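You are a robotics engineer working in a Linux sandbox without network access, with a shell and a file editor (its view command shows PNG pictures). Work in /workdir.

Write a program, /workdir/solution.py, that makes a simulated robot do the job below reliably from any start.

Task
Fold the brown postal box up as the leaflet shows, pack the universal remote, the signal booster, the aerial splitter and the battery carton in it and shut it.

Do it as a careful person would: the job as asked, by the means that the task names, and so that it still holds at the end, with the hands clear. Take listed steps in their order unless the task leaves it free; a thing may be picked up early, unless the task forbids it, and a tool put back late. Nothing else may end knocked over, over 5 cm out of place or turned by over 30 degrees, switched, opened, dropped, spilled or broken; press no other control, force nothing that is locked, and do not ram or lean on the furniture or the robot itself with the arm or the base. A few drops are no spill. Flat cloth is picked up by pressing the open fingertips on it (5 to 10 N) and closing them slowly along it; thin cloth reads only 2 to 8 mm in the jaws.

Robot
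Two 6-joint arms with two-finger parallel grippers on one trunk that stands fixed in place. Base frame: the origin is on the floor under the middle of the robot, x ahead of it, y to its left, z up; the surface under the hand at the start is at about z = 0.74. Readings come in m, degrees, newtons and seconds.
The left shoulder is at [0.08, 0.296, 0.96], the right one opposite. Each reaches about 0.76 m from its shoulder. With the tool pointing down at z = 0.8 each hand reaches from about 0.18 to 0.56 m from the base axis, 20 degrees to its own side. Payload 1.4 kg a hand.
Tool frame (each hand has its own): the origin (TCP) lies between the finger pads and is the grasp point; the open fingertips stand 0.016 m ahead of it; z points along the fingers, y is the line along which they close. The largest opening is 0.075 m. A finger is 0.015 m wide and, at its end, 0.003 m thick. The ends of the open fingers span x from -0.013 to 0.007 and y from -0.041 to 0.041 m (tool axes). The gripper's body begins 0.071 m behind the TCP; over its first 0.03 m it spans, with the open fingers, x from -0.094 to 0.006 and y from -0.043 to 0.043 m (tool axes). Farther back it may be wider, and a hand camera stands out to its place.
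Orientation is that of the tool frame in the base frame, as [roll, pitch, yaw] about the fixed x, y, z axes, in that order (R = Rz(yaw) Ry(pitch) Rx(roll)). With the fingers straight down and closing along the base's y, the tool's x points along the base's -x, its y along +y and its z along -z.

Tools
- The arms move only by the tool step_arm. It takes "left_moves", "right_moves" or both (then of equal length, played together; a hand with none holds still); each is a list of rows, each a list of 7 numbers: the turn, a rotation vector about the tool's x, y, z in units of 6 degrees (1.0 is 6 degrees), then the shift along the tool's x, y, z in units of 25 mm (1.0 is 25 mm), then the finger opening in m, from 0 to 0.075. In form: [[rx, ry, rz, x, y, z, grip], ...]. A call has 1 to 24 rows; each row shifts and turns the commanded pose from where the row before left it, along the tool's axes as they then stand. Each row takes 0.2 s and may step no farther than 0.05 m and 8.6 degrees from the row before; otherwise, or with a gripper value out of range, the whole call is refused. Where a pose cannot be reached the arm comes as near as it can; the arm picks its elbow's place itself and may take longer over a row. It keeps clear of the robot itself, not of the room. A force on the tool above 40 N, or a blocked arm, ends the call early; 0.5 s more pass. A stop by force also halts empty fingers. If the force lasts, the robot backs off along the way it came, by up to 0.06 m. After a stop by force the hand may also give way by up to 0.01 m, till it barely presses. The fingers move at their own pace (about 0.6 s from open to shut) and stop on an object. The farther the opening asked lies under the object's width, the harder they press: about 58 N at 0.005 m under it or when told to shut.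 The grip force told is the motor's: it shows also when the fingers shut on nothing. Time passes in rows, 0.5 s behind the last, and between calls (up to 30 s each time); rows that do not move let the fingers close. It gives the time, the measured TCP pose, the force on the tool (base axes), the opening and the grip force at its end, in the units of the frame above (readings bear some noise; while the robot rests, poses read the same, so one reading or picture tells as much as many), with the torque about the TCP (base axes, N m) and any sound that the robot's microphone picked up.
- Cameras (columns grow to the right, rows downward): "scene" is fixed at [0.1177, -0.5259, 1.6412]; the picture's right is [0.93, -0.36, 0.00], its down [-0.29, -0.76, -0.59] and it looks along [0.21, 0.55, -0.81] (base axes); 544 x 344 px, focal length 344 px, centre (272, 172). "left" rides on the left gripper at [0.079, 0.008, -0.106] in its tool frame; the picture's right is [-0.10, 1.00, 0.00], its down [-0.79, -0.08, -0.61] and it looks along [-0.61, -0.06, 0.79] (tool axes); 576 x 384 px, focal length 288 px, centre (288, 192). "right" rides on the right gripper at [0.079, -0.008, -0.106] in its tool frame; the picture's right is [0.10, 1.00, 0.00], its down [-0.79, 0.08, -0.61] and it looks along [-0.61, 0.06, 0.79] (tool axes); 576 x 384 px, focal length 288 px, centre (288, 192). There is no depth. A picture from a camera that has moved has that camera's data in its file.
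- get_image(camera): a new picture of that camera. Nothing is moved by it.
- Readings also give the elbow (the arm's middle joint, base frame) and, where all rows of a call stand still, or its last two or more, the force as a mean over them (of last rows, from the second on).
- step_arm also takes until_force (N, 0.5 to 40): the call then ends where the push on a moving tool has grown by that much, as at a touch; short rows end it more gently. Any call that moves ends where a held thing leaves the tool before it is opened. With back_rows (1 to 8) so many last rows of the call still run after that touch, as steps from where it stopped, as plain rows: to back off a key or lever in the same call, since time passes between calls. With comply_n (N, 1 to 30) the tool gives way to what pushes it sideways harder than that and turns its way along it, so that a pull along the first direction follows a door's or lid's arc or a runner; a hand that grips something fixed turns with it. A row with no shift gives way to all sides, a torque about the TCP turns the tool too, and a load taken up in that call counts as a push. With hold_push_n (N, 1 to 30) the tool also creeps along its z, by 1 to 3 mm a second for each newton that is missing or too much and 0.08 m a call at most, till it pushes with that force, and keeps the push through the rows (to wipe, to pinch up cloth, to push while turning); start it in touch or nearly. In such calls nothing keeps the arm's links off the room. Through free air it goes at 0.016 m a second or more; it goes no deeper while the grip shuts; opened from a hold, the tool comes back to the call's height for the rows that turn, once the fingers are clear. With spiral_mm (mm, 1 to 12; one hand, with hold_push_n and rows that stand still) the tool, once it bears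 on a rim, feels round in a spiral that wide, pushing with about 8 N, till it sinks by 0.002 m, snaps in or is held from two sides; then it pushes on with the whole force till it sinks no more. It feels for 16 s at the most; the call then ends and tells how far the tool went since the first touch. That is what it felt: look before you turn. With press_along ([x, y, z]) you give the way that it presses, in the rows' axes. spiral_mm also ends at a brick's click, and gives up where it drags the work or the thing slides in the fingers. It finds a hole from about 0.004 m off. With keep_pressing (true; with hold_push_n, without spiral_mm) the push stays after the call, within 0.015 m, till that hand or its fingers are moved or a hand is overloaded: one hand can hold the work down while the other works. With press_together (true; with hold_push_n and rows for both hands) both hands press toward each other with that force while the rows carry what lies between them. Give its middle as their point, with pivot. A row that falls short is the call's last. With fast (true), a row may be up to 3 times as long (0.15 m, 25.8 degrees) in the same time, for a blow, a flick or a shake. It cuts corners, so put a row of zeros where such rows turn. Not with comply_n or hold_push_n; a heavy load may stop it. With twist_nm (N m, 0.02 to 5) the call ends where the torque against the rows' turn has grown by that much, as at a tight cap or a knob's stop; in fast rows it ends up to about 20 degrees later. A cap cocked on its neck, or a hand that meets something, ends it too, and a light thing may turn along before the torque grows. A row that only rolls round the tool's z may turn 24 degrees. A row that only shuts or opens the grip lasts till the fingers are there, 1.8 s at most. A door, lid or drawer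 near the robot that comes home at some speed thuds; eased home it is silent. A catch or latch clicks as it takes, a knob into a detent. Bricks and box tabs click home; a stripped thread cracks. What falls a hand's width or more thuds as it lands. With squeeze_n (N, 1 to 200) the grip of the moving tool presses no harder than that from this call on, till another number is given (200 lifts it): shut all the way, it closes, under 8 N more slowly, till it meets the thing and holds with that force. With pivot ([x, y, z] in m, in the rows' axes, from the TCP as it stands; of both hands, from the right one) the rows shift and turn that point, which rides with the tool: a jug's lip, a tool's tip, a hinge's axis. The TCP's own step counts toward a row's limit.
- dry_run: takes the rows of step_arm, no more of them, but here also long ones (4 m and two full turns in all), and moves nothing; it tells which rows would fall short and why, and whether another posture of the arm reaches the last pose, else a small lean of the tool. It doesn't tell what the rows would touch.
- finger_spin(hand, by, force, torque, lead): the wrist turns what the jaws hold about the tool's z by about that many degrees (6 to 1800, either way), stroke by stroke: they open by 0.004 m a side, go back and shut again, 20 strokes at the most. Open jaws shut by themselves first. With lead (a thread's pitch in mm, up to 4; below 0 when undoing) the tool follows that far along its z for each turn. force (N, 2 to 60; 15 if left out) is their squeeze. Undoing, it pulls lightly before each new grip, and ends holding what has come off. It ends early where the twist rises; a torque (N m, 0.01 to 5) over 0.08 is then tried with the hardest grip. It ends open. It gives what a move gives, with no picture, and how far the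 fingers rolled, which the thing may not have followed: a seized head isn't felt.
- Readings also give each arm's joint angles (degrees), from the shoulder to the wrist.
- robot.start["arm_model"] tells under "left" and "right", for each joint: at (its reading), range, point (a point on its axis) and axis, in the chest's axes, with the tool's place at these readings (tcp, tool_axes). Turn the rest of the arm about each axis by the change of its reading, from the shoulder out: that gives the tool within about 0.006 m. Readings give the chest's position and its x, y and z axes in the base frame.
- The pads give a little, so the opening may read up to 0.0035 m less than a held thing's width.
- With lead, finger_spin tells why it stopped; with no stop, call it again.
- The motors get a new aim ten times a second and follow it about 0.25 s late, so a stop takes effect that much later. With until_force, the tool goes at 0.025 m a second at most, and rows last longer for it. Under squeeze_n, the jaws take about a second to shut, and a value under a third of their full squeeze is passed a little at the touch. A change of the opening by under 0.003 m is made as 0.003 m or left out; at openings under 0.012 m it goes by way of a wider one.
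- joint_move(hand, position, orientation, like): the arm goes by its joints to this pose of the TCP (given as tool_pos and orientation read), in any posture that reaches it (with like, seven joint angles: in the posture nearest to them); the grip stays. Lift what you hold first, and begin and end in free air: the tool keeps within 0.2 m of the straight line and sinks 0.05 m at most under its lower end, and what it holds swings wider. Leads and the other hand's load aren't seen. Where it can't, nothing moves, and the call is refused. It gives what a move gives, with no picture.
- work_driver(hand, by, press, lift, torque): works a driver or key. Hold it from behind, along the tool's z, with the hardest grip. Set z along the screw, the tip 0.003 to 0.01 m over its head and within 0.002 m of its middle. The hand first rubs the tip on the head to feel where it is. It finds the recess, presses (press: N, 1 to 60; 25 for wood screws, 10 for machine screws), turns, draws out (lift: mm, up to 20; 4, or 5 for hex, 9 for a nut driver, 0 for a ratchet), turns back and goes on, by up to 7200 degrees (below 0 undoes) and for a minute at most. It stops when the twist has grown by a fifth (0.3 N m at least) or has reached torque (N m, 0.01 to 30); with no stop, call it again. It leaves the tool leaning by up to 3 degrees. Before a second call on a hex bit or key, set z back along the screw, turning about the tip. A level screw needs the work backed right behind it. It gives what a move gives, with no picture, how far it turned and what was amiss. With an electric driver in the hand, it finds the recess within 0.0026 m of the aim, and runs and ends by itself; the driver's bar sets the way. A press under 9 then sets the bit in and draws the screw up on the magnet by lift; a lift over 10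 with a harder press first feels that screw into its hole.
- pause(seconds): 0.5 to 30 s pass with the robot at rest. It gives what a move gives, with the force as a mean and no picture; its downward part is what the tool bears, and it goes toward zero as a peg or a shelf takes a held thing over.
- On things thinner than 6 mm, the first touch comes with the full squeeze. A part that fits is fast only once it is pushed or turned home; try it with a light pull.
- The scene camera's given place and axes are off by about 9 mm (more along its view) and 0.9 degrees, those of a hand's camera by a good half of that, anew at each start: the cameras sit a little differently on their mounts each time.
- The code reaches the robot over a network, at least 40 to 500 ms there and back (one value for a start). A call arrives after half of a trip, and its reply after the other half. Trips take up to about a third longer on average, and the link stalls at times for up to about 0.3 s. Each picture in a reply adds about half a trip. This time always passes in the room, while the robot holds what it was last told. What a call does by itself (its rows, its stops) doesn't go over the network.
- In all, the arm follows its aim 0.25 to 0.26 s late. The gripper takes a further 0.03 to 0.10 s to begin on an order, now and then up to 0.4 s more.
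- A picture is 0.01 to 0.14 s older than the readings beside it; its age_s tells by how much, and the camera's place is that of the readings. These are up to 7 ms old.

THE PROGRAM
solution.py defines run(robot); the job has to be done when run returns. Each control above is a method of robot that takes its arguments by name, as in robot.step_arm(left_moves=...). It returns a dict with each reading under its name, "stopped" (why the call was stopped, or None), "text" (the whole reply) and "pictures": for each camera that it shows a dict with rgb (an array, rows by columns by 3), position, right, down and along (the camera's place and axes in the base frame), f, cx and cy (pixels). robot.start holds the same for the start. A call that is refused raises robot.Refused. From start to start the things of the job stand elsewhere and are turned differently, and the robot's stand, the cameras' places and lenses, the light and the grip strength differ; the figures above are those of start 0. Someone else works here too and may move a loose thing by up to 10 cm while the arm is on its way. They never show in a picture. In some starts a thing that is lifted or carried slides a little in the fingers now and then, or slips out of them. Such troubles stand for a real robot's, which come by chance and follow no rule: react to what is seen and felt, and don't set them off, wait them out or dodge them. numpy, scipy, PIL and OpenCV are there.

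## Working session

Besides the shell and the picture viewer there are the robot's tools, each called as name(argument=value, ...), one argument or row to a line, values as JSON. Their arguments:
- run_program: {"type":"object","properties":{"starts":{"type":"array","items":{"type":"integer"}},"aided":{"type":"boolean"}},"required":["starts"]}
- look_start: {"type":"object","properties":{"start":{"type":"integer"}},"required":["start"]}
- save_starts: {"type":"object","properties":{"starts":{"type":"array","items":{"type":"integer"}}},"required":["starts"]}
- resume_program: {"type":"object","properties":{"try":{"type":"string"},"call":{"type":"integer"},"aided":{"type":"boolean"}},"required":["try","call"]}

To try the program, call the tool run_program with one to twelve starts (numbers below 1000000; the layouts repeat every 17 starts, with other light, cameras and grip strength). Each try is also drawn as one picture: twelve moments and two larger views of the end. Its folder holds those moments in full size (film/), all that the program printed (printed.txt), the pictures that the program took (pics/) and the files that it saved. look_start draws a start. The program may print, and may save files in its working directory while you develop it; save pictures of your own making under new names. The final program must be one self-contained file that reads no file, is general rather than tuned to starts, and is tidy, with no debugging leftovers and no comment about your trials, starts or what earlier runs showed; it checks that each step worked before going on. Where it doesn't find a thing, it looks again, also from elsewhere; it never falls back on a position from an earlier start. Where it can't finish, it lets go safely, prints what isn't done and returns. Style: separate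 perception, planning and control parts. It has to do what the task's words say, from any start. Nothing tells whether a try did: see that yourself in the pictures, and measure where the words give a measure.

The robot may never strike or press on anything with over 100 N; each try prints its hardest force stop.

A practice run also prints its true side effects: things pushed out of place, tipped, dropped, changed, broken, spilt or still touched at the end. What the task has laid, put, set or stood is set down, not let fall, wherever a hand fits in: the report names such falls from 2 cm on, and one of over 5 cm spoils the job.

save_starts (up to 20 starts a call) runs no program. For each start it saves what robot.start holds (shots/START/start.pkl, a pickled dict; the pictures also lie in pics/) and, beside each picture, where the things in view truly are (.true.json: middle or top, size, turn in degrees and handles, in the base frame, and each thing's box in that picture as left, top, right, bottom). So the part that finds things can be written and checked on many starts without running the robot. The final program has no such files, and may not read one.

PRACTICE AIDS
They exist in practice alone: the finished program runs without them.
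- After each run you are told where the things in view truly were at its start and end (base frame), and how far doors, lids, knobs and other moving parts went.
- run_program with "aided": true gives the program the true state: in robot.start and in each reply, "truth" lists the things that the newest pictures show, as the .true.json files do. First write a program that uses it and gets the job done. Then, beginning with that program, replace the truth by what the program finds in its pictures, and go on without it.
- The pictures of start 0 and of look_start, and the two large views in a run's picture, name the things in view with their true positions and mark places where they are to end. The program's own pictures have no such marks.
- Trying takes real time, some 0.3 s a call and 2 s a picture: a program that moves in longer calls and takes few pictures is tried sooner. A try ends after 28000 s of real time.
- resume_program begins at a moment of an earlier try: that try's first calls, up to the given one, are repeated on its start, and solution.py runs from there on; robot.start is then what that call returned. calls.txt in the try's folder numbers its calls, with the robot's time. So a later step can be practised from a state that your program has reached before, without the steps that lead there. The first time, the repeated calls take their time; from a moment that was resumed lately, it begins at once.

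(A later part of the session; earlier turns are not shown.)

```bash
cd /workdir && cat src/job.py && cat dev/wrap.py && cat build.py
```

```text
from folding import *

# ======================================================================================================================
# The job
# ======================================================================================================================

ATTEMPTS = 5


def settle(w, *places):
    """Clears the way through these places and slides the box to the first of them."""
    zone = swept_zone([w.box, *places])
    for name in in_the_way(w, zone):
        set_aside(w, name, zone)
        stand_by(w, *w.arms.values())
    bring_box(w, places[0])


def far_side(w):
    settle(w, w.far_place, w.near_place)
    raise_side(w, -1)


def at_near_place(step, *arguments):
    def run_there(w):
        settle(w, w.near_place)
        step(w, *arguments)
    return run_there


def side_states(s):
    return [{named('side', s): side, named('front ear', s): ear, named('back ear', s): ear}
            for side, ear in ((0, 0), (12, 0), (30, 0), (55, 0), (84, -33))]


def ear_states(s, end):
    return [{named('side', s): 84, ear_name(s, end): angle} for angle in (-33, 0, 25, 55, 88)]


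def panel_states(name):
    return [{name: angle} for angle in (0, 12, 35, 62, 92)]


# What is done, how, and the states in which a mishap may leave the folds.
STEPS = [('looking the table over', survey, None),
         ('raising the far side', far_side, side_states(-1)),
         ('raising the near side', at_near_place(raise_side, 1), side_states(1)),
         *(('folding an ear in', at_near_place(fold_ear, s, end), ear_states(s, end))
           for end in (-1, 1) for s in (-1, 1)),
         ('squaring the sides', at_near_place(square_sides), [{'side+': 82, 'side-': 82}]),
         ('folding and locking the front wall', at_near_place(fold_front), FRONT_STATES),
         ('raising the back wall', at_near_place(raise_back), BACK_STATES),
         ('laying the lid down', lay_lid, BACK_STATES),
         ("folding the lid's near wing", at_near_place(fold_wing, 1), panel_states('wing+')),
         ("folding the lid's far wing", at_near_place(fold_wing, -1), panel_states('wing-')),
         ("folding the lid's flap", at_near_place(fold_flap), panel_states('flap')),
         *((f'packing the {name}', partial(pack, name=name), [{}]) for name in THINGS),
         ('shutting the lid', at_near_place(shut_lid), LID_STATES)]


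def free_hands(w):
    """Puts back what a hand still holds and takes both hands clear of the work."""
    if w.carrying and holds(w):
        set_down(w, w.places[w.carrying])
    w.carrying = None
    w.withdraw()
    w.rise(*w.arms.values(), height=0.16)
    stand_by(w, *w.arms.values())


def carry_out(w, text, step, states):
    """Does a step, after a mishap once more from a fresh look. Returns whether it is done."""
    for attempt in range(ATTEMPTS):
        try:
            if attempt and states:
                find_box_again(w, states)
            step(w)
            return True
        except (Trouble, w.robot.Refused) as trouble:
            print(f'{text}: {trouble}')
        for _ in range(3):
            try:
                free_hands(w)
                break
            except (Trouble, w.robot.Refused) as trouble:
                print(f'freeing the hands: {trouble}')
    return False


def run(robot):
    w = Workplace(robot)
    for k, step in enumerate(STEPS):
        if not carry_out(w, *step):
            print('Not done:', '; '.join(text for text, _, _ in STEPS[k:]))
            return
    print('The box is folded, packed and shut.')
"""Development wrapper: logs truth against what the program measures, saves states for resuming."""
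import sys; sys.path.insert(0,'/workdir/src')
import pickle, traceback, time
from job import *
import control, job
np.set_printoptions(precision=1,suppress=True,linewidth=200)
NAMES={'inner wall':'inner','wall top':'rim','lid flap':'flap','front wall':'front','lid':'lid','back wall':'back'}
LOG=open('log.txt','w'); SHOTS=[]; STATES={}; TRACE={}; TRACE_KEYS=[]
def log(*a): print(*a,file=LOG,flush=True)
class Spy:
    def __init__(s,robot,base): s.r=robot; s.base=base; s.start=robot.start; s.Refused=robot.Refused; s.truth={}; s.w=None; s.t=0; s.fresh={}; s.fmax=0
    @property
    def n(s): return s.r._n-1+s.base
    def __getattr__(s,k):
        f=getattr(s.r,k)
        def call(**kw):
            w=s.w
            if w is not None and s.t:
                pass
            r=f(**kw); s.t=r.get('time',s.t)
            if r.get('truth'): s.fresh={t['name']:t for t in r['truth']}; s.truth.update(s.fresh)
            if k=='joint_move': log(f'  [{s.n}] ANCHOR',kw['hand'],(np.array(r[kw['hand']+'_tool_pos'])-kw['position'])*1000)
            if k=='step_arm':
                who=[x.name for x in traceback.extract_stack()[:-1] if 'src/' in x.filename and x.name not in('play','move','travel','<lambda>','run_there')][-2:]
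                txt=''
                for h in SIDE:
                    if h+'_moves' in kw: txt+=' %s p%s F%s o%.1f'%(h[0],(np.array(r[h+'_tool_pos'])-[0,0,.74])*1000,np.array(r[h+'_wrist_force']).round(),r[h+'_opening']*1000)+(' G%.0f'%r[h+'_grasp_force'] if r[h+'_opening']>.001 and r[h+'_grasp_force']>2 else '')
                if 'click' in r['text']: txt+=' CLICK*%d'%r['text'].count('click')
                if TRACE and any(k_ in '/'.join(who) for k_ in TRACE):
                    cam=TRACE[[k_ for k_ in TRACE if k_ in '/'.join(who)][0]]
                    q=s.r.get_image(camera=cam); s.fresh={t['name']:t for t in q['truth']}; s.truth.update(s.fresh)
                    tf=true_folds(w); txt+=' >> '+(tab(tf) if 'TAB' in TRACE_KEYS else fs(tf,TRACE_KEYS or None))
                    sh=Shot(cam,q['pictures'][cam]); sh.n=s.n; SHOTS.append(sh)
                log(f'  [{s.n}] t{s.t:.0f}','/'.join(who),len(kw.get('left_moves') or kw['right_moves']),txt,r['stopped'] or '',r.get('sound') or '', re.search(r'.*out of reach.*',r['text']).group(0)[:300] if 'out of reach' in r['text'] else '')
            return r
        return call
def true_folds(w,fresh=True):
    T=w.robot.fresh if fresh else w.robot.truth; out={}; far='left' if np.linalg.det(w.box)>0 else 'right'
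    for k,t in T.items():
        if 'now' not in t: continue
        k=k.replace('brown postal box ',''); a,_,b=k.partition(' ')
        out[(b.replace('lid ','')+('-' if a==far else '+')) if a in('left','right') else NAMES.get(k,k)]=t['now']
    return out
def tab(t):
    if not all(k in t for k in('front','rim','inner')): return fs(t,['front','rim','inner'])
    a=np.radians(np.cumsum([t['front'],t['rim'],t['inner']])); L=np.array([49,6.8,50.8])
    return '%.1f/%.1f/%.1f tab y%.2f z%.2f'%(t['front'],t['rim'],t['inner'],-L@np.cos(a),L@np.sin(a))
def true_box(w):
    t=w.robot.truth.get('brown postal box')
    return t and box_frame(*t['centre'][:2],t['yaw']+90)
def fs(d,keys=None): return ' '.join('%s=%.0f'%(k.replace('front ','f').replace('back ','b'),v) for k,v in d.items() if abs(v)>1 and (keys is None or k in keys))
_look=Workplace.look
def look(w,arm,*a,**k):
    before=(w.box,dict(w.folds),dict(w.doubts))
    try: return _look(w,arm,*a,**k)
    finally:
        f=w.fit; tb=true_box(w); txt=''
        if tb is not None and hasattr(w,'gauge'):
            e=inv(w.gauge@tb)@w.box; txt='boxerr %s %.1f'%(e[:2,3]/MM,heading(e[:,0]))
        tf=true_folds(w); bad={k:w.folds[k] for k in tf if abs(tf[k]-w.folds[k])>5}
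        log(f'  [{w.robot.n}] LOOK {arm.name[0]} sup {f.support} ag {f.against} shift',arm.shift/MM,'dbox',(inv(before[0])@w.box)[:2,3]/MM,txt,'| true',fs(tf),'| off',{k:round(v) for k,v in bad.items()})
        SHOTS[-1].ctx=before; SHOTS[-1].args=(a,k); SHOTS[-1].tf=tf
Workplace.look=look
_shoot=Rig.shoot
def shoot(w,arm):
    s=_shoot(w,arm); s.cam0=s.camera; s.n=w.robot.n; s.truth=w.robot.fresh; SHOTS.append(s); return s
Rig.shoot=shoot
import handling
_sight=handling.sight
def sight(w,arm,name,*a):
    s=_sight(w,arm,name,*a); t=w.robot.truth.get(name)
    txt='none' if s is None else 'q%.1f ov%.2f sh%.2f moved %s'%(s.quality,s.overlap,s.share,(s.place[:2,3]-w.places[name][:2,3])/MM)
    if s is not None and t: txt+=' err %s'%((s.place[:3,3]-apply(w.gauge,t['centre']))[:2]/MM)
    log(f'  [{w.robot.n}] SIGHT {arm.name[0]} {name}',txt); return s
handling.sight=sight
def save(w,key):
    r=w.robot; w.robot=None; f=getattr(w,'fit',None); w.fit=None
    STATES[key]=(r.n,pickle.dumps(w)); w.robot=r; w.fit=f
    pickle.dump(STATES,open('states.pkl','wb'))
def restore(robot,folder,key):
    n,blob=pickle.load(open(f'/workdir/runs/{folder}/states.pkl','rb'))[key]
    w=pickle.loads(blob); [a.__dict__.setdefault('adrift',False) for a in w.arms.values()]; w.robot=Spy(robot,0); w.robot.base=n-w.robot.n; w.robot.w=w
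    return w
def fresh(robot):
    w=Workplace(Spy(robot,0)); w.robot.w=w; return w
def report(w,tag):
    tb=true_box(w); txt=''
    if tb is not None and w.box is not None:
        if not hasattr(w,'gauge'): w.gauge=w.box@inv(tb)
        txt='box(%.0f,%.0f,%.0f) '%(*w.box[:2,3]/MM,heading(w.box[:,1]))+fs(true_folds(w,False))
        for n in w.packed:
            t=w.robot.truth[n]; txt+=' %s%s/%.0f'%(n[-4:],apply(inv(tb),t['centre'])/MM,wrap(t['yaw']-heading(tb[:,0]),90))
    log(f'== [{w.robot.n}] t{w.robot.t:.0f} {tag}:',txt)
    return txt
def dump():
    for s in SHOTS:
        s.__dict__.pop('card_and_background',None)
        if s.rgb.ndim==3: s.rgb=cv2.imencode('.jpg',s.rgb[...,::-1],[cv2.IMWRITE_JPEG_QUALITY,97,cv2.IMWRITE_JPEG_SAMPLING_FACTOR,cv2.IMWRITE_JPEG_SAMPLING_FACTOR_444])[1].ravel()
    pickle.dump(SHOTS,open('shots.pkl','wb'))
def _print(*a):
    e=sys.exc_info()[1]
    where=[(x.name,x.lineno) for x in traceback.extract_tb(e.__traceback__)[2:-1]] if e else ''
    log('TROUBLE',*a,where); "test drop" in str(a[0]) or NOTES.append("[%d] %s"%(W[0].robot.n,str(a[0])[:90]))
job.print=_print; NOTES=[]; W=[None]
def steps(w,first=0,last=99):
    k=first; W[0]=w; txt=''
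    try:
        for k,step in list(enumerate(STEPS))[first:last+1]:
            save(w,k); ok=carry_out(w,*step); txt=report(w,f'{k} {step[0]}')
            if not ok: print('FAILED',k,NOTES); return
        save(w,k+1); print('OK',k,NOTES,fs(true_folds(w,False)))
    except Exception as e:
        print('CRASH',k,repr(e),NOTES,[(x.name,x.lineno) for x in traceback.extract_tb(e.__traceback__)[1:]]); traceback.print_exc(file=LOG)
    finally: dump()
def adopt(robot,folder,key,call):
    """State of step `key`, but the robot is at a later call (hands in free air)."""
    w=restore(robot,folder,key); w.robot.base=call-(w.robot.n-w.robot.base); W[0]=w
    for a in w.arms.values():
        a.update(robot.start); a.commanded=a.read; a.grip=a.opening if a.opening>.001 else 0; w.anchor(a)
    return w
"""Joins the modules in src/ into one file."""
import re,sys
HEAD='''"""Folds the brown postal box up as its leaflet shows, packs the four things in it and shuts it.

The parts, in order: geometry, models, perception, control, planning, the steps, and the job that runs them.
"""
'''
parts=[]
for m in 'geometry models perception control planning surveying handling folding job'.split():
    s=open(f'/workdir/src/{m}.py').read()
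    parts.append(re.sub(r'\Afrom \w+ import \*\n+','',s).strip('\n'))
text=HEAD+'\n\n\n'.join(parts)+'\n'
text=text.replace("        self.fit = fit\n","")
open(sys.argv[1] if len(sys.argv)>1 else '/workdir/solution.py','w').write(text)
```

```bash
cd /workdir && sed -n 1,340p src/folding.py
```

```text
from handling import *

# ======================================================================================================================
# Steps: folding the box
# ======================================================================================================================


class Hold:
    """A shut hand that presses the box down at a spot while the other one works."""

    def __init__(self, w, arm, spot, tilt=32, push=20):
        self.w, self.arm, self.spot, self.push = w, arm, spot, push
        self.R = tool(EX, EY if arm is w.front_hand else -EY, tilt)

    def at(self, height, push=0.0):
        return self.w.aim(self.spot + vec(z=height), self.R, grip=0, force=vec(z=-push))

    def press(self):
        self.w.move({self.arm: self.at(12)})
        self.w.move({self.arm: [self.at(3), self.at(3, self.push)]}, step=0.006)

    def ease(self):
        self.w.move({self.arm: [self.at(3), self.at(12)]}, step=0.01)

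    def __enter__(self):
        self.w.travel({self.arm: self.at(75)})
        self.press()
        return self

    def __exit__(self, trouble, *_):
        if trouble is None:
            self.ease()
            back = -0.04 * self.at(0).T[:3, 2] * [1, 1, 0]
            self.w.move({self.arm: [self.at(70), Aim(shifted(self.at(100).T, back))]})


def slide_box(w, goal, push=10):
    """Slides the box over the table under one fingertip of each hand."""
    spots = {w.front_hand: (vec(22, -32, 3), tool(EX, EY, 25)), w.lid_hand: (vec(20, 190, 3), tool(EX, -EY, 20))}
    if w.packed:
        spots = {w.front_hand: (vec(20, 105, 3), tool(EX, EY, 22)), w.lid_hand: (vec(20, 245, 3), tool(EX, -EY, 22))}

    def aims(frame, height=0, force=0.0, ahead=None):
        result = {}
        for arm, (spot, R) in spots.items():
            place = apply(frame, (spot + vec(z=height)) * MM)
            drag = 0 if ahead is None else 0.6 * unit(apply(ahead, spot * MM) - place + 1e-9)
            result[arm] = w.aim(apply(inv(w.box), place) / MM, w.box[:3, :3].T @ goal[:3, :3] @ R, grip=0)
            result[arm].force = force * (drag - EZ)
        return result

    def through(*stages):
        return {arm: [stage[arm] for stage in stages] for arm in spots}

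    w.rise(*spots)
    w.travel(aims(w.box, 75), rest=2)
    w.look(w.lid_hand)
    start, (distance, angle) = w.box, gap(w.box, goal)
    shares = np.linspace(0, 1, int(max(distance / 0.012, angle / 3)) + 2)[1:]
    w.move(aims(start, 9))
    w.move(through(aims(start), aims(start, force=push)), step=0.006)
    way = [aims(blend(start, goal, t), 0, push, blend(start, goal, t + 0.01)) for t in shares]
    w.move(through(*way), step=0.015, rest=2)
    w.move(through(aims(goal, force=push), aims(goal), aims(goal, 9)), step=0.01)
    w.move(aims(goal, 140), rest=2)
    w.box = goal
    try:
        w.look(w.lid_hand, slide=(0.01, 2.5))
    except Trouble:
        find_box_again(w)


def bring_box(w, goal):
    """Slides the box to a place. The fingertips slip on it, so they are led a little beyond."""
    middle, lost = vec(20, 80) * MM, vec()
    for slid in range(6):
        distance, angle = gap(w.box, goal)
        if max(distance / 0.016, angle / 5) < (1.8 if w.packed else 0.75 if slid else 1):
            return
        centre, way = apply(goal, middle), unit(apply(goal, middle) - apply(w.box, middle) + 1e-9)
        turn = rot(EZ, np.clip(0.45 * wrap(heading(goal[:, 1]) - heading(w.box[:, 1])), -10, 10))
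        target = pose(centre - turn @ centre + way * np.clip(0.55 * lost @ way, 0, 0.012), turn) @ goal
        slide_box(w, target)
        lost = apply(target, middle) - apply(w.box, middle)
    if gap(w.box, goal)[0] > 0.03 or gap(w.box, goal)[1] > 8:
        raise Trouble('the box does not slide to its place')


def lift_edge(w, arm, name, edge, inward, along, top=24):
    """Gives a flat panel a first bend: one finger pins the card down, the other pinches its edge and rolls it up."""
    def at(roll, opening, grip, force, z=3, inset=72):
        R = tool(along, -inward, roll)
        return w.aim(edge + inward * (inset - outward) + vec(z=z), R, pad(R, -inward, (opening + 3) * MM), grip * MM,
                     vec(z=-force))

    pinching = ((-3.4, 73, 72), (-2.8, 71, 69), (-2.2, 70, 66), (-1.6, 70, 63), (-1, 70, 60), (0, 70, 57), (2, 70, 0),
                (5, 69, 0))
    for dip, outward in ((0.8, 0), (2, 0), (0.8, 2.5), (0, 2.5)):      # the outer finger must land beside the edge
        w.travel({arm: at(-3, 75, 75, 0, 75, 74)})
        for z in (16, 10):
            w.move({arm: at(-3, 75, 75, 0, z, 74)}, rest=2)
            w.look(arm)
        w.move({arm: [at(-3, 75, 75, 0, inset=74), at(-4 - dip, 75, 75, 20, inset=74)]}, step=0.004)
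        push = 29 + np.clip(21 - arm.force[2], -9, 5)
        w.move({arm: at(-4 - dip, 75, 75, push, inset=74)}, step=0.004)
        w.move({arm: [at(roll - dip, opening, grip, push) for roll, opening, grip in pinching]}, squeeze_n=15)
        span = np.clip(arm.opening / MM, 55, 69)
        w.move({arm: [at(roll, span - roll ** 2 / 150, 0, push, inset=72 - (69 - span) / 2)
                      for roll in np.linspace(7, top, int(top / 4))]})
        slipped = arm.opening < 0.05
        w.move({arm: [at(top, 70, 75, push / 2, 3, 70), at(top, 75, 75, 0, 3, 70), at(top - 5, 75, 75, 0, 12, 68),
                      at(20, 75, 75, 0, 22, 70), at(28, 75, 75, 0, 20, 100)]}, rest=2, squeeze_n=200)
        w.expect({name: 0}, 5)
        w.look(arm, [{name: angle} for angle in (0, 12, 26)], slide=(0.008, 2.0) if slipped else (0.002, 0.7))
        if w.folds[name] > (9 if slipped else 6):
            return
    raise Trouble(f'the edge of the {name} does not come up')


class Panel:
    """A side, a wing or the flap: a panel that is raised by a finger's pad and bent well past its angle."""

    def __init__(self, w, name, arm, hinge, inward, depth, along):
        self.w, self.name, self.arm = w, name, arm
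        self.hinge, self.inward, self.depth, self.along = hinge, inward, depth, along
        self.R = tool(along, inward, 8) if name == 'flap' else tool(along, 8 * inward - 15 * along, 17)
        self.point = pad(self.R, inward)

    def start(self):
        """The first bend, unless the panel has it already."""
        edge = self.hinge - self.inward * self.depth - self.along * (0 if self.name == 'flap' else 7)
        if self.w.folds[self.name] <= 6:
            lift_edge(self.w, self.arm, self.name, edge, self.inward, self.along)
        else:
            self.w.travel({self.arm: self.beside(self.w.folds[self.name], -60, 9)})

    def beside(self, angle, overlap, back=0.0, push=0.0):
        """The pad on the panel's edge, its end reaching `overlap` below it."""
        c, s = cos_sin(angle)
        out, up = self.depth * c + 1.5 * s + back, 1.5 + max(self.depth * s - overlap, 0.5)
        place = self.hinge - self.inward * out + vec(z=up)
        return self.w.aim(place, self.R, self.point, OPEN, self.inward * push)

    def on(self, angle, push=0.0, back=0.0):
        """The finger on the panel's outer face."""
        spot = (self.hinge - self.inward * (self.depth - 11))[:2]
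        place, normal = against(self.name, {**self.w.folds, self.name: angle}, spot, self.R, self.point)
        return self.w.aim(place - back * normal, self.R, self.point, OPEN, normal * push)

    def ready(self):
        if self.w.folds[self.name] < 45:
            self.w.move({self.arm: self.beside(self.w.folds[self.name], -15, 9)})

    def bend(self, angle, push, rest):
        """Raises the panel, bends it to that angle for `rest` rows and lets it spring back."""
        w, arm, start = self.w, self.arm, self.w.folds[self.name]
        if start < 70:
            w.move({arm: [self.beside(start, -15, 9), self.beside(start, 0, 9)]}, rest=2)
            w.look(arm)
            start = w.folds[self.name]
            overlap = min(14, self.depth * cos_sin(start)[1] - 1)
            w.move({arm: self.beside(start, overlap + 2, 7)}, rest=2)
            way = [self.beside(start, overlap + 2, 2), self.beside(start, overlap, 0, 4)]
            way += [self.beside(a, np.interp(a, [start, start + 40], [overlap, 14]), 0, 4)
                    for a in np.arange(start + 7, 80, 9)]
        else:
            w.move({arm: self.beside(start - 10, -20, 10)})
            way = [self.beside(start - 10, 14, 10)]
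        pushes = (4, 6, push) if start < 70 else (0, 2, push)      # a crease that has been bent before is softer
        way += [self.on(a, np.interp(a, [90, 135, max(angle, 136)], pushes)) for a in np.linspace(90, angle, 8)]
        w.move({arm: way}, step=0.012, rest=rest)
        w.move({arm: [self.on(angle - 10, 0, 3), self.beside(max(angle - 50, 78), -12, 2)]}, step=0.01)
        w.move({arm: self.beside(90, -45)})

    def measure(self, expected):
        """The panel's angle, from where its top edge stands out against the table."""
        w, above = self.w, self.hinge + self.inward * 45 + self.along * 10 + vec(z=100)
        w.travel({self.arm: w.aim(above, tool(self.along), grip=OPEN)}, rest=2)
        w.expect({self.name: expected}, 8)
        w.look(self.arm, [{self.name: angle} for angle in (expected, 60, 30, 8)], slide=(0.002, 0.7))
        return w.folds[self.name]


def raise_side(w, s):
    side = Panel(w, named('side', s), w.front_hand, vec(s * 101.5, -25), vec(-s), 49.3, -EY)
    w.travel({w.lid_hand: w.aim(vec(20, 150, 110), tool(EX, -EY, 32), grip=0)})
    side.start()
    side.ready()
    with Hold(w, w.lid_hand, vec(10, 55)):
        for angle, push, rest in ((156, 20, 14), (160, 25, 20), (163, 28, 24)):
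            side.bend(angle, push, rest)
            w.expect({named('front ear', s): -33, named('back ear', s): -33}, 8)
            if side.measure(87) > 82:
                return
    raise Trouble(f'the {side.name} does not stay up')


def ear_name(s, end):
    return named('front ear' if end < 0 else 'back ear', s)


def fold_ear(w, s, end, top=160):
    """Sweeps an ear round into the box with the outer finger's pad; the inner finger passes wide of its end."""
    name, side = ear_name(s, end), named('side', s)
    arm, spot = (w.front_hand, vec(20, 60)) if end < 0 else (w.lid_hand, vec(22, -32))

    def at(angle, up=0.0, push=0.0):
        lean = np.interp(angle, [50, 150], [5, -14])
        lean += np.interp(angle, [30, 70, 110, 150], [0, 1, 1, 0]) * (90 - w.folds[side])
        R = rot(EY, s * lean) @ tool(end * EY, -end * EY, 38)
        opening = np.interp(angle, [-30, 10], [0.065, 0.042])
        point = pad(R, vec(-s), opening)
        touch = (s * 116, end * np.interp(angle, [10, 60, 110, 150], [122, 117, 117, 121]))
        place, normal = against(name, {**w.folds, name: angle}, touch, R, point)
        return w.aim(place + vec(z=up), R, point, opening, normal * push)

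    def measure():
        w.travel({arm: at(95, 70)}, rest=2)
        shot = w.look(arm, [{name: angle} for angle in (88, 45, 10, -33)])
        w.expect({name: find_fold(shot, inv(w.box) @ shot.camera, w.folds, name, np.arange(-44, 125, 3))}, 3)

    def sweep():
        first = max(w.folds[name] - 25, -55)
        angles = np.r_[np.arange(first + 15, 100, 14), np.linspace(100, top, 6)]
        w.travel({arm: at(first, 60)}, rest=2)
        w.look(arm)
        way = [at(first)] + [at(a, push=np.interp(a, [-40, 0, 160], [0, 1.5, 3])) for a in angles]
        w.move({arm: way}, step=0.015, rest=3)
        w.move({arm: [at(top - back, up) for back, up in ((15, 5), (35, 12), (55, 25), (65, 70))]}, step=0.02)
        w.expect({side: w.folds[side] - 4, name: 10}, 5)

    w.rise(arm)
    w.travel({arm: w.aim(vec(0, end * 170, 120), tool(end * EY, -end * EY, 20))})
    with Hold(w, w.other(arm), spot):
        if w.folds[name] > 0:
            measure()
        for _ in range(3):
            if w.folds[name] <= 72:
                sweep()
                measure()
        w.rise(arm)
    if w.folds[name] <= 72:
        raise Trouble(f'the {name} does not stay in')


def square_side(w, arm, s):
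    """Nudges a side, which the ears have drawn outward, upright again."""
    R = tool(EY, -EY, 30)

    def at(x, z, push=0.0):
        return w.aim(vec(s * x, 25, z), R, pad(R, vec(-s), 0.04), 0.04, vec(-s * push))

    w.move({arm: [at(122, 85), at(122, 33)]})
    w.move({arm: [at(108, 33), at(101, 33, 3)]}, step=0.008, rest=3)
    w.move({arm: [at(118, 33), at(118, 85)]})
    w.expect({named('side', s): 88}, 4)


def square_sides(w):
    arm = w.lid_hand
    view = w.aim(vec(0, 90, 170), tool(EY), grip=OPEN)
    w.travel({arm: view})
    with Hold(w, w.front_hand, vec(22, -30)):
        todo = (1, -1)
        for _ in range(3):
            for s in todo:
                square_side(w, arm, s)
            w.travel({arm: view}, rest=2)
            w.look(arm)
            todo = [s for s in (1, -1) if w.folds[named('side', s)] < 84]
            if not todo:
                return
    raise Trouble('the sides lean outward')


FRONT_STATES = [dict(front=front, rim=rim, inner=inner) for front, rim, inner in (
    (0, 0, 0), (0, 5, 9), (25, 8, 12), (45, 15, 20), (50, 40, 15), (52, 51, 64), (70, 60, 80), (89, 90, 89))]


def at_front(w, y, z, tilt, opening, force=(0, 0, 0), grip=None, x=12):
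    """The front hand with the end of its inner finger at y, z."""
    R = tool(EX, EY, tilt)
    return w.aim(vec(x, y, z), R, pad(R, -EY, opening * MM), opening * MM if grip is None else grip, force)


def scoop_front(w, arm, opening):
    """Gets a fingertip under the front wall's free end and raises the wall, opening the jaws. Returns the way back."""
    def rising(angle, back=0.0, up=0.0, push=0.0):
        T = panel_poses({**w.folds, 'front': angle})['inner']
        _, y, z = apply(T, vec(0, -162 + 4 * (opening > 0), -6) * MM) / MM
        tilt, wide = np.interp(angle, [30, 90], [35, 44 if opening else 22]), np.interp(angle, [45, 88], [0, opening])
        return at_front(w, y - back, max(z, 2) + up, tilt, wide, T[:3, 2] * push)

    start = max(w.folds['front'] - 10, 0)
    w.move({arm: [rising(start, 42, 50), rising(start, 38, 6)]}, rest=2)
    w.look(arm)
    way = [rising(start, 33), rising(start, 13)] + [rising(a, push=2.5) for a in np.linspace(start + 10, 88, 9)]
    w.move({arm: way}, step=0.015, rest=1)
    return [rising(70), rising(50), rising(32, 10), rising(32, 15, 60)]


def crease_rim(w, arm):
    """Takes the inner wall and the rim between the pads and turns them together, so that the rim's own crease gives."""
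    def at(rim, back=0.0, grip=0.0):
        poses = panel_poses({**w.folds, 'front': 47, 'rim': rim})
        return w.aim(apply(poses['rim'], vec(12, -132.5 - back, 1.5) * MM) / MM, tool(EX, EY, 43 - rim), grip=grip,
                     force=-poses['front'][:3, 2] * np.interp(rim, [10, 40], [0, 3]))

    w.move({arm: at(10, 72, 0.05)}, rest=2)
    w.expect({'front': 41, 'rim': w.folds['rim'] + 2, 'inner': w.folds['inner'] + 3}, 4)
    w.look(arm)
    w.move({arm: [at(10, 10, 0.05), at(10, 0, 0.03), at(10, 0, 0.016)]}, step=0.015, rest=1)
    w.move({arm: at(10)}, rest=3)
    w.move({arm: [at(rim) for rim in np.linspace(16, 64, 9)]}, rest=3)
    w.move({arm: [at(45), at(30), at(30, 0, 0.04)]}, rest=2)
    w.move({arm: at(30, 75, 0.04)})
    w.expect({'front': 40, 'rim': 28, 'inner': 9}, 5)


def roll_front(w, arm):
    """Raises the front wall and, with the outer finger against it, rolls its upper part over the ears."""
    def rolling(angle, outer):
        (c, s), off = cos_sin(angle), np.interp(angle, [0, 90], [5, 1.5])
        y, z = -79 + 29 * s - off * c, 53 + 29 * c + off * s
        span = y - outer, z - 37
        return at_front(w, y, z, heading(span), np.hypot(*span), vec(0, c, -s) * 5 + vec(y=2))

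    if w.folds['rim'] < 20:
        w.move({arm: scoop_front(w, arm, 0)})
        crease_rim(w, arm)
    scoop_front(w, arm, 56)
    rows = ((30, -108), (45, -96), (60, -88), (75, -86), (86, -86))
    w.move({arm: [rolling(*row) for row in rows if row[0] > w.folds['rim'] + w.folds['inner'] - 5]}, step=0.006, rest=1)


def right_front(w, arm):
    """Pushes a front wall that is rolled over, but has sprung outward, upright between the open fingers."""
    def at(angle, up=0.0, push=0.0):
        (c, s), (across, rise) = cos_sin(angle), 75 * np.array(cos_sin(36))
        return at_front(w, -81.7 - 34 * c - 3 * s + across, 34 * s + rise + up, 36, 75, vec(y=push))
```

```bash
cd /workdir && sed -n 340,660p src/folding.py
```

```text
        return at_front(w, -81.7 - 34 * c - 3 * s + across, 34 * s + rise + up, 36, 75, vec(y=push))

    start = max(w.folds['front'] - 22, 15)
    w.move({arm: [at(start, 50), at(start)]}, rest=2)
    way = [at(a, 0, 4) for a in np.linspace(start + 15, 90, 6)] + [at_front(w, -46, 66, 32, 47, (0, 2, -2))]
    w.move({arm: way}, step=0.01, rest=1)


def tuck_front(w, arm):
    """Folds the inner wall down between the fingers."""
    at = partial(at_front, w)
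    w.move({arm: [at(-46, 50, 22, 44, (0, 0, -5)), at(-46, 40, 16, 40, (0, 0, -5))]}, step=0.004, rest=1)
    if arm.force[2] > 18:
        raise Trouble('the inner wall does not fold down')
    w.move({arm: [at(-46, 25, 8, 38, (0, 0, -4)), at(-47, 10, 0, 36, (0, 0, -2))]}, step=0.005, rest=2)
    w.move({arm: [at(-55, 10, 0, 28), at(-61, 10, 0, 22)]}, step=0.003, rest=2)


def around_wall(w, wall, z, opening, push=0.0, grip=None, x=12):
    """The front hand's fingers on both sides of the double wall, whose middle is at y = wall."""
    return at_front(w, wall + opening / 2, z, 0, opening, (0, 0, -push), grip, x)


def feel_wall(w, arm, wall):
    """Clamps the double wall for a moment and returns where its middle is."""
    w.move({arm: around_wall(w, wall, 11, 9.8, grip=0)}, step=0.003, rest=5)
    if not 0.005 < arm.opening < 0.012:
        raise Trouble('the double wall is not between the fingers')
    wall = apply(inv(w.box), apply(arm.pose(), TIP))[1] / MM
    let_go(w, arm, 0.017)
    return wall


def force_tabs(w, arm, hold, wall):
    """For stiff creases: the jaws guide the tabs over their slots, then the other hand bears on the wall's top.

    The first press, with loose jaws, softens the crease. The guiding grip must be light, or it holds the tabs up.
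    """
    around = partial(around_wall, w, wall, 14, x=-45)
    top, between = Hold(w, hold.arm, vec(70, wall - 9, 51), tilt=73, push=18), w.aim(vec(50, 0, 75), tool(EX, -EY, 50))
    w.move({arm: around(17)}, step=0.01, rest=2)
    hold.ease()
    w.move({hold.arm: [between, top.at(30)]}, rest=2)
    for guide in (None, 9, 9.5, 8.5, 9.5):
        if guide:
            w.move({arm: around(guide)}, rest=4)
        top.press()
        for opening, push in ((guide, 22), (guide, 26), (14, 29)):
            if guide and w.clicks < 2:
                w.move({arm: around(opening), hold.arm: top.at(2, push)}, step=0.005, rest=4)
        if apply(hold.arm.pose(), TIP)[2] < TABLE + 0.015:
            raise Trouble('the finger has slipped off the front wall')
        top.ease()
        if w.clicks >= 2:
            break
    w.move({hold.arm: [top.at(30), between]})
    hold.press()
    let_go(w, arm, 0.022)
    if w.clicks < 2:
        raise Trouble('the tabs of the front wall do not click home')


def lock_front(w, arm, hold):
    """Strokes the double wall's tabs down into their slots and presses them home from above."""
    def on_top(z, push=0.0):
        return w.aim(vec(12, wall + 4.5, z), tool(unit(EX + EY)), grip=0, force=vec(z=-push))

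    wall = feel_wall(w, arm, -78.3)
    around = partial(around_wall, w, wall)
    w.move({arm: around(18, 17)}, rest=1)
    w.move({arm: around(18, 9.8, grip=0)}, rest=7, squeeze_n=14)
    w.move({arm: around(9, 9.8, 20, grip=0)}, step=0.003, rest=3)
    w.move({arm: around(11, 9.8, grip=0)}, rest=1)
    let_go(w, arm, 0.022 if w.clicks >= 2 else 0.017)
    if w.clicks < 2:
        force_tabs(w, arm, hold, wall)
        w.move({arm: around(11, 22)}, step=0.015, rest=2)
        wall = feel_wall(w, arm, wall)
    w.move({arm: [around_wall(w, wall, z, 22) for z in (12, 72)]}, step=0.015, rest=2)
    w.move({arm: on_top(68)}, rest=2)
    w.move({arm: [on_top(54), on_top(52, 12), on_top(52, 30)]}, step=0.004, rest=3)
    w.move({arm: [on_top(54), on_top(72)]}, rest=1)
    w.rise(arm)


def front_is_locked(w):
    return w.clicks >= 2 and w.folds['front'] > 80 and w.folds['rim'] + w.folds['inner'] > 165


def fold_front(w):
    arm = w.front_hand
    if front_is_locked(w):
        return
    w.clicks = 0
    w.travel({w.lid_hand: w.aim(vec(20, 150, 110), tool(EX, -EY, 32), grip=0)})
    if w.folds['front'] + w.folds['rim'] + w.folds['inner'] <= 6:
        lift_edge(w, arm, 'inner', vec(18, -185.3), EY, EX, top=33)
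    w.travel({arm: at_front(w, -190, 45 + 90 * cos_sin(w.folds['front'])[1], 30, 0)})
    with Hold(w, w.lid_hand, vec(20, 15)) as hold:
        (roll_front if w.folds['rim'] + w.folds['inner'] < 80 else right_front)(w, arm)
        tuck_front(w, arm)
        lock_front(w, arm, hold)
    w.expect(dict.fromkeys(('side+', 'side-', 'front ear+', 'front ear-'), 89), 2)
    w.expect(FRONT_STATES[-1], 3)
    stand_by(w, w.lid_hand)
    look_over(w, arm, -20, FRONT_STATES[-4:])
    if not front_is_locked(w):
        raise Trouble('the tabs of the front wall are not home')


def under_lid(w, back, lid, spot, push=1.0):
    """The lid hand's shut fingers on the outer face of the back wall, the lid or its flap, for these fold angles."""
    R, name = tool(EX, -EY, 45), 'flap' if spot > 284 else 'lid' if spot > 131 else 'back'
    place, normal = against(name, {**w.folds, 'back': back, 'lid': lid}, (0, spot), R, TIP)
    return w.aim(place, R, grip=0, force=normal * push)


def rim_hold(w):
    return Hold(w, w.front_hand, vec(0, -79.5, 49), tilt=42, push=20)


BACK_STATES = [dict(back=back, lid=lid) for back, lid in ((44, 20), (30, 28), (20, 18), (8, 8), (0, 0))]


def raise_back(w):
    """Gets a fingertip under the flap's end and sweeps the lid up till the back wall stands against its ears."""
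    arm, rim, R = w.lid_hand, rim_hold(w), tool(EX, -EY, 45)
    if w.folds['flap'] <= 8:
        lift_edge(w, arm, 'flap', vec(15, 325), -EY, EX, top=28)
    w.travel({arm: w.aim(vec(0, 355, 50), R, grip=0), rim.arm: rim.at(50)}, rest=2)
    w.look(rim.arm)
    rim.press()
    w.move({arm: w.aim(vec(0, 350, 12), R)}, rest=2)
    w.look(arm)
    rows = ((6, 6, 305), (15, 15, 303), (25, 25, 300), (36, 36, 292), (42, 40, 255), (45, 37, 205), (50, 32, 160, 2),
            (56, 26, 135, 4), (64, 22, 122, 6), (78, 22, 122, 8), (90, 22, 122, 10))
    way = [under_lid(w, *row) for row in rows]
    w.move({arm: [w.aim(vec(0, 340, 6), R), w.aim(vec(0, 316, 7), R)] + way}, step=0.02, rest=8)
    w.move({arm: [under_lid(w, 65, 20, 122), w.aim(vec(0, 140, 45), R), w.aim(vec(0, 280, 150), R)]}, step=0.025)
    rim.ease()
    w.move({rim.arm: rim.at(70)})
    stand_by(w, arm)
    w.expect(BACK_STATES[0], 8)
    look_over(w, rim.arm, 40, BACK_STATES)
    if w.folds['back'] < 28:
        raise Trouble('the back wall has not come up')


def lay_lid(w):
    """The back wall springs half open by itself. The lid is laid on the table, to have its own panels folded there."""
    def astride_crease(tilt, up=0.0, push=0.0):
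        R = tool(EX, EY, tilt)
        return w.aim(vec(15, 50, 3 + up), R, pad(R, EY), OPEN, vec(z=-push))

    arm = w.front_hand
    w.travel({arm: astride_crease(36, 70)}, rest=2)
    w.look(arm)
    w.move({arm: [astride_crease(36, 12), astride_crease(36), astride_crease(36, 0, 8)]}, step=0.012)
    w.move({arm: [astride_crease(tilt, 0, 12) for tilt in np.linspace(30, -4, 7)]}, rest=2)
    w.travel({w.lid_hand: w.aim(vec(15, 245, 170), tool(EX, -EY, 20), grip=0)})
    with Hold(w, w.lid_hand, vec(15, 245), tilt=20, push=8):
        w.move({arm: astride_crease(-4, 0, 12)}, rest=23)
    w.move({arm: [astride_crease(0), astride_crease(0, 15), astride_crease(10, 100)]}, step=0.02)
    stand_by(w, arm)
    w.expect({'back': 8, 'lid': 8}, 4)
    look_over(w, w.lid_hand, 150, BACK_STATES)
    if w.folds['back'] + w.folds['lid'] > 30:
        raise Trouble('the lid does not lie down')


def fold_lid_panel(w, panel, attempts, expected, least):
    if w.doubts[panel.name] and panel.measure(expected) > least:      # an earlier attempt has left it up
        return
    w.travel({w.front_hand: w.aim(vec(15, 60, 130), tool(EX, EY, 32), grip=0)})
    panel.start()
    panel.ready()
    with Hold(w, w.front_hand, vec(15, 150)):
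        for attempt in attempts:
            panel.bend(*attempt)
            if panel.measure(expected) > least:
                return
    raise Trouble(f'the {panel.name} does not stay up')


def fold_wing(w, s):
    wing = Panel(w, named('wing', s), w.lid_hand, vec(s * 96.8, 238), vec(-s), 41.6, EY)
    fold_lid_panel(w, wing, ((165, 11, 10), (168, 14, 18), (172, 18, 24)), 95, 91)


def fold_flap(w):
    """The flap is left short of square: it then presses on the front wall from inside and keeps the lid shut."""
    flap = Panel(w, 'flap', w.lid_hand, vec(15, 283.5), -EY, 41.5, EX)
    fold_lid_panel(w, flap, ((128, 6, 6), (134, 6, 8), (142, 7, 10)), 68, 60)


# ======================================================================================================================
# Steps: shutting the lid
# ======================================================================================================================

LID_STATES = [dict(back=back, lid=lid, flap=flap) for back, lid, flap in (
    (88, 92, 88), (86, 84, 80), (80, 65, 68), (65, 50, 68), (50, 40, 68), (32, 18, 66), (13, 7, 66), (0, 0, 66))]


def swing_lid(w, arm):
    """Swings the lid up by a wing and back, which leaves it far enough off the table for a finger to get under it."""
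    def at(angle, grip, up=0):
        back = np.interp(angle, [0, 20, 50, 90], [0, 13, 32, 54])
        wing = panel_poses({**w.folds, 'back': back, 'lid': angle - back})['wing+']
        return w.aim(apply(wing, vec(116, 228, 1.5) * MM) / MM + vec(z=up), tool(EY, -EY, 34 - angle), grip=grip)

    w.travel({arm: at(0, 0.04, 50)}, rest=2)
    w.look(arm)
    w.move({arm: [at(0, 0.04), at(0, 0)]}, rest=4)
    w.move({arm: [at(a, 0) for a in np.linspace(6, 52, 8)]}, step=0.025, rest=3)
    w.move({arm: [at(a, 0) for a in np.linspace(52, 20, 5)] + [at(20, 0.04)]}, step=0.025, rest=3)
    w.move({arm: at(20, 0.04, 90)}, rest=1)
    w.expect({'back': 13, 'lid': 7}, 4)
    w.expect({'wing+': w.folds['wing+'] - 3}, 4)


def sweep_lid(w, arm):
    """Gets under the lid and sweeps it over: the back wall comes upright and the lid hangs over the box."""
    R = tool(EX, -EY, 45)

    def under(back, lid, spot):
        place, normal = against('lid', {**w.folds, 'back': back, 'lid': lid}, (0, spot), R, TIP)
        return w.aim(place, R, grip=0, force=normal)

    rows = [(13, 7, 262), (22, 13, 262), (32, 18, 262), (43, 24, 260), (56, 28, 255), (68, 28, 235), (78, 30, 215),
            (85, 37, 212), (88, 47, 212), (88, 58, 212)]
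    way = [under(*row) for row in rows if row[0] + row[1] > min(w.folds['back'] + w.folds['lid'] - 35, 90)]
    w.travel({arm: w.aim(vec(0, 318, 140), R, grip=0)}, rest=1)
    if len(way) == len(rows):
        way = [w.aim(vec(0, 312, 40), R), w.aim(vec(0, 305, 7), R), w.aim(vec(0, 275, 6), R)] + way
    w.move({arm: way}, step=0.025, rest=1)
    w.expect({'back': 89}, 2)
    w.expect({'lid': 55}, 5)


def astride(w, lid, flap, lever=28, push=(0, 0), up=0.0):
    """One finger's end on the lid and the other's on the flap, for these fold angles."""
    poses = panel_poses({**w.folds, 'back': 88.5, 'lid': lid, 'flap': flap})
    upper, lower = (apply(poses[name], vec(0, y) * MM) / MM + vec(z=up)
                    for name, y in (('lid', 263.5), ('flap', 283.5 + lever)))
    span = upper - lower
    R = tool(EX, EY, heading(span[1:]))
    return w.aim(upper - span / 2, R, grip=np.linalg.norm(span) * MM, force=(0, push[0], -push[1]))


def steady_lid(w, arm):
    """Sets one finger on the lid, which the other hand holds half shut, and the other in front of the flap."""
    w.look(arm)
    way = [astride(w, 55, 60, 38, up=25)] + [astride(w, lid, 60, 33, (0, 1)) for lid in (56, 61, 66)]
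    w.move({arm: way}, step=0.01, rest=2)
    w.expect({'lid': 66}, 4)


def behind_box(w, y, z, push=0.0):
    return w.aim(vec(0, y, z), tool(EX, -EY, 22), force=vec(z=-push))


def back_box(w, arm):
    """Stands a finger on the table behind the back wall, so that the box cannot slide away."""
    at, off_lid = partial(behind_box, w), shifted(arm.pose(), w.box[:3, :3] @ vec(0, 0.08, 0.02))
    w.move({arm: [Aim(off_lid), at(135, 70), at(116, 22)]}, rest=2)
    w.look(arm)
    w.move({arm: [at(95, 7), at(80, 5), at(80, 0), at(80, 0, 20)]}, step=0.008, rest=1)


def tuck_flap(w, arm):
    """Bends the flap in, lowers it behind the front wall, lets it go and presses the lid home."""
    at = partial(astride, w)
    bending = ((68, 0), (78, 1), (88, 2.5), (98, 4), (108, 5), (120, 6))
    lowering = ((70, 120, 28, (6, 1.5)), (74, 118, 27, (6, 1.5)), (78, 116, 25, (6, 2)), (80.5, 112, 21, (6, 3)),
                (83, 106, 16, (6, 4)))
    releasing = ((83.5, 75, 18, (2, 4)), (84, 45, 26, (0, 4)), (85, 20, 36, (0, 4)))
    w.move({arm: [at(66, flap, 28, (push, 1)) for flap, push in bending]}, step=0.006, rest=3)
    for rows in (lowering, releasing):
        w.move({arm: [at(*row) for row in rows]}, step=0.008, rest=2)
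    for push in (4, 4, 8):
        w.move({arm: [at(88, 20, 38, (0, 4)), at(92, 20, 38, (0, push))]}, step=0.006, rest=4)
        if arm.pose()[2, 3] < at(92, 20, 38).T[2, 3] + 0.005:
            break
        w.move({arm: at(82, 20, 38)}, step=0.006, rest=2)
    w.move({arm: [at(92, 20, 38, up=up) for up in (5, 30, 90)]}, step=0.015)


def shut_lid(w):
    front, back = w.front_hand, w.lid_hand
    stand_by(w, back)
    rim = Hold(w, front, vec(0, -79.5, 49), tilt=42, push=14)
    w.travel({front: rim.at(50)}, rest=2)
    w.look(front)
    rim.press()
    if w.folds['back'] + w.folds['lid'] < 16:
        swing_lid(w, back)
    sweep_lid(w, back)
    upright = tool(EX, EY, 25)
    w.move({front: [rim.at(3), w.aim(rim.spot + vec(0, -15, 12), rim.R), w.aim(vec(0, -125, 100), upright),
                    w.aim(vec(0, -110, 165), upright, grip=0.05)]}, step=0.025, rest=2)
    steady_lid(w, front)
    back_box(w, back)
    tuck_flap(w, front)
    w.move({back: [behind_box(w, y, z) for y, z in ((80, 0), (100, 12), (150, 110))]}, step=0.02)
    check_lid(w)


def check_lid(w):
    stand_by(w, *w.arms.values())
    w.expect(LID_STATES[0], 6)
    look_over(w, w.lid_hand, 40, LID_STATES)
    if w.folds['back'] < 80 or w.folds['back'] + w.folds['lid'] < 175:
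        raise Trouble('the lid does not stay shut')
```

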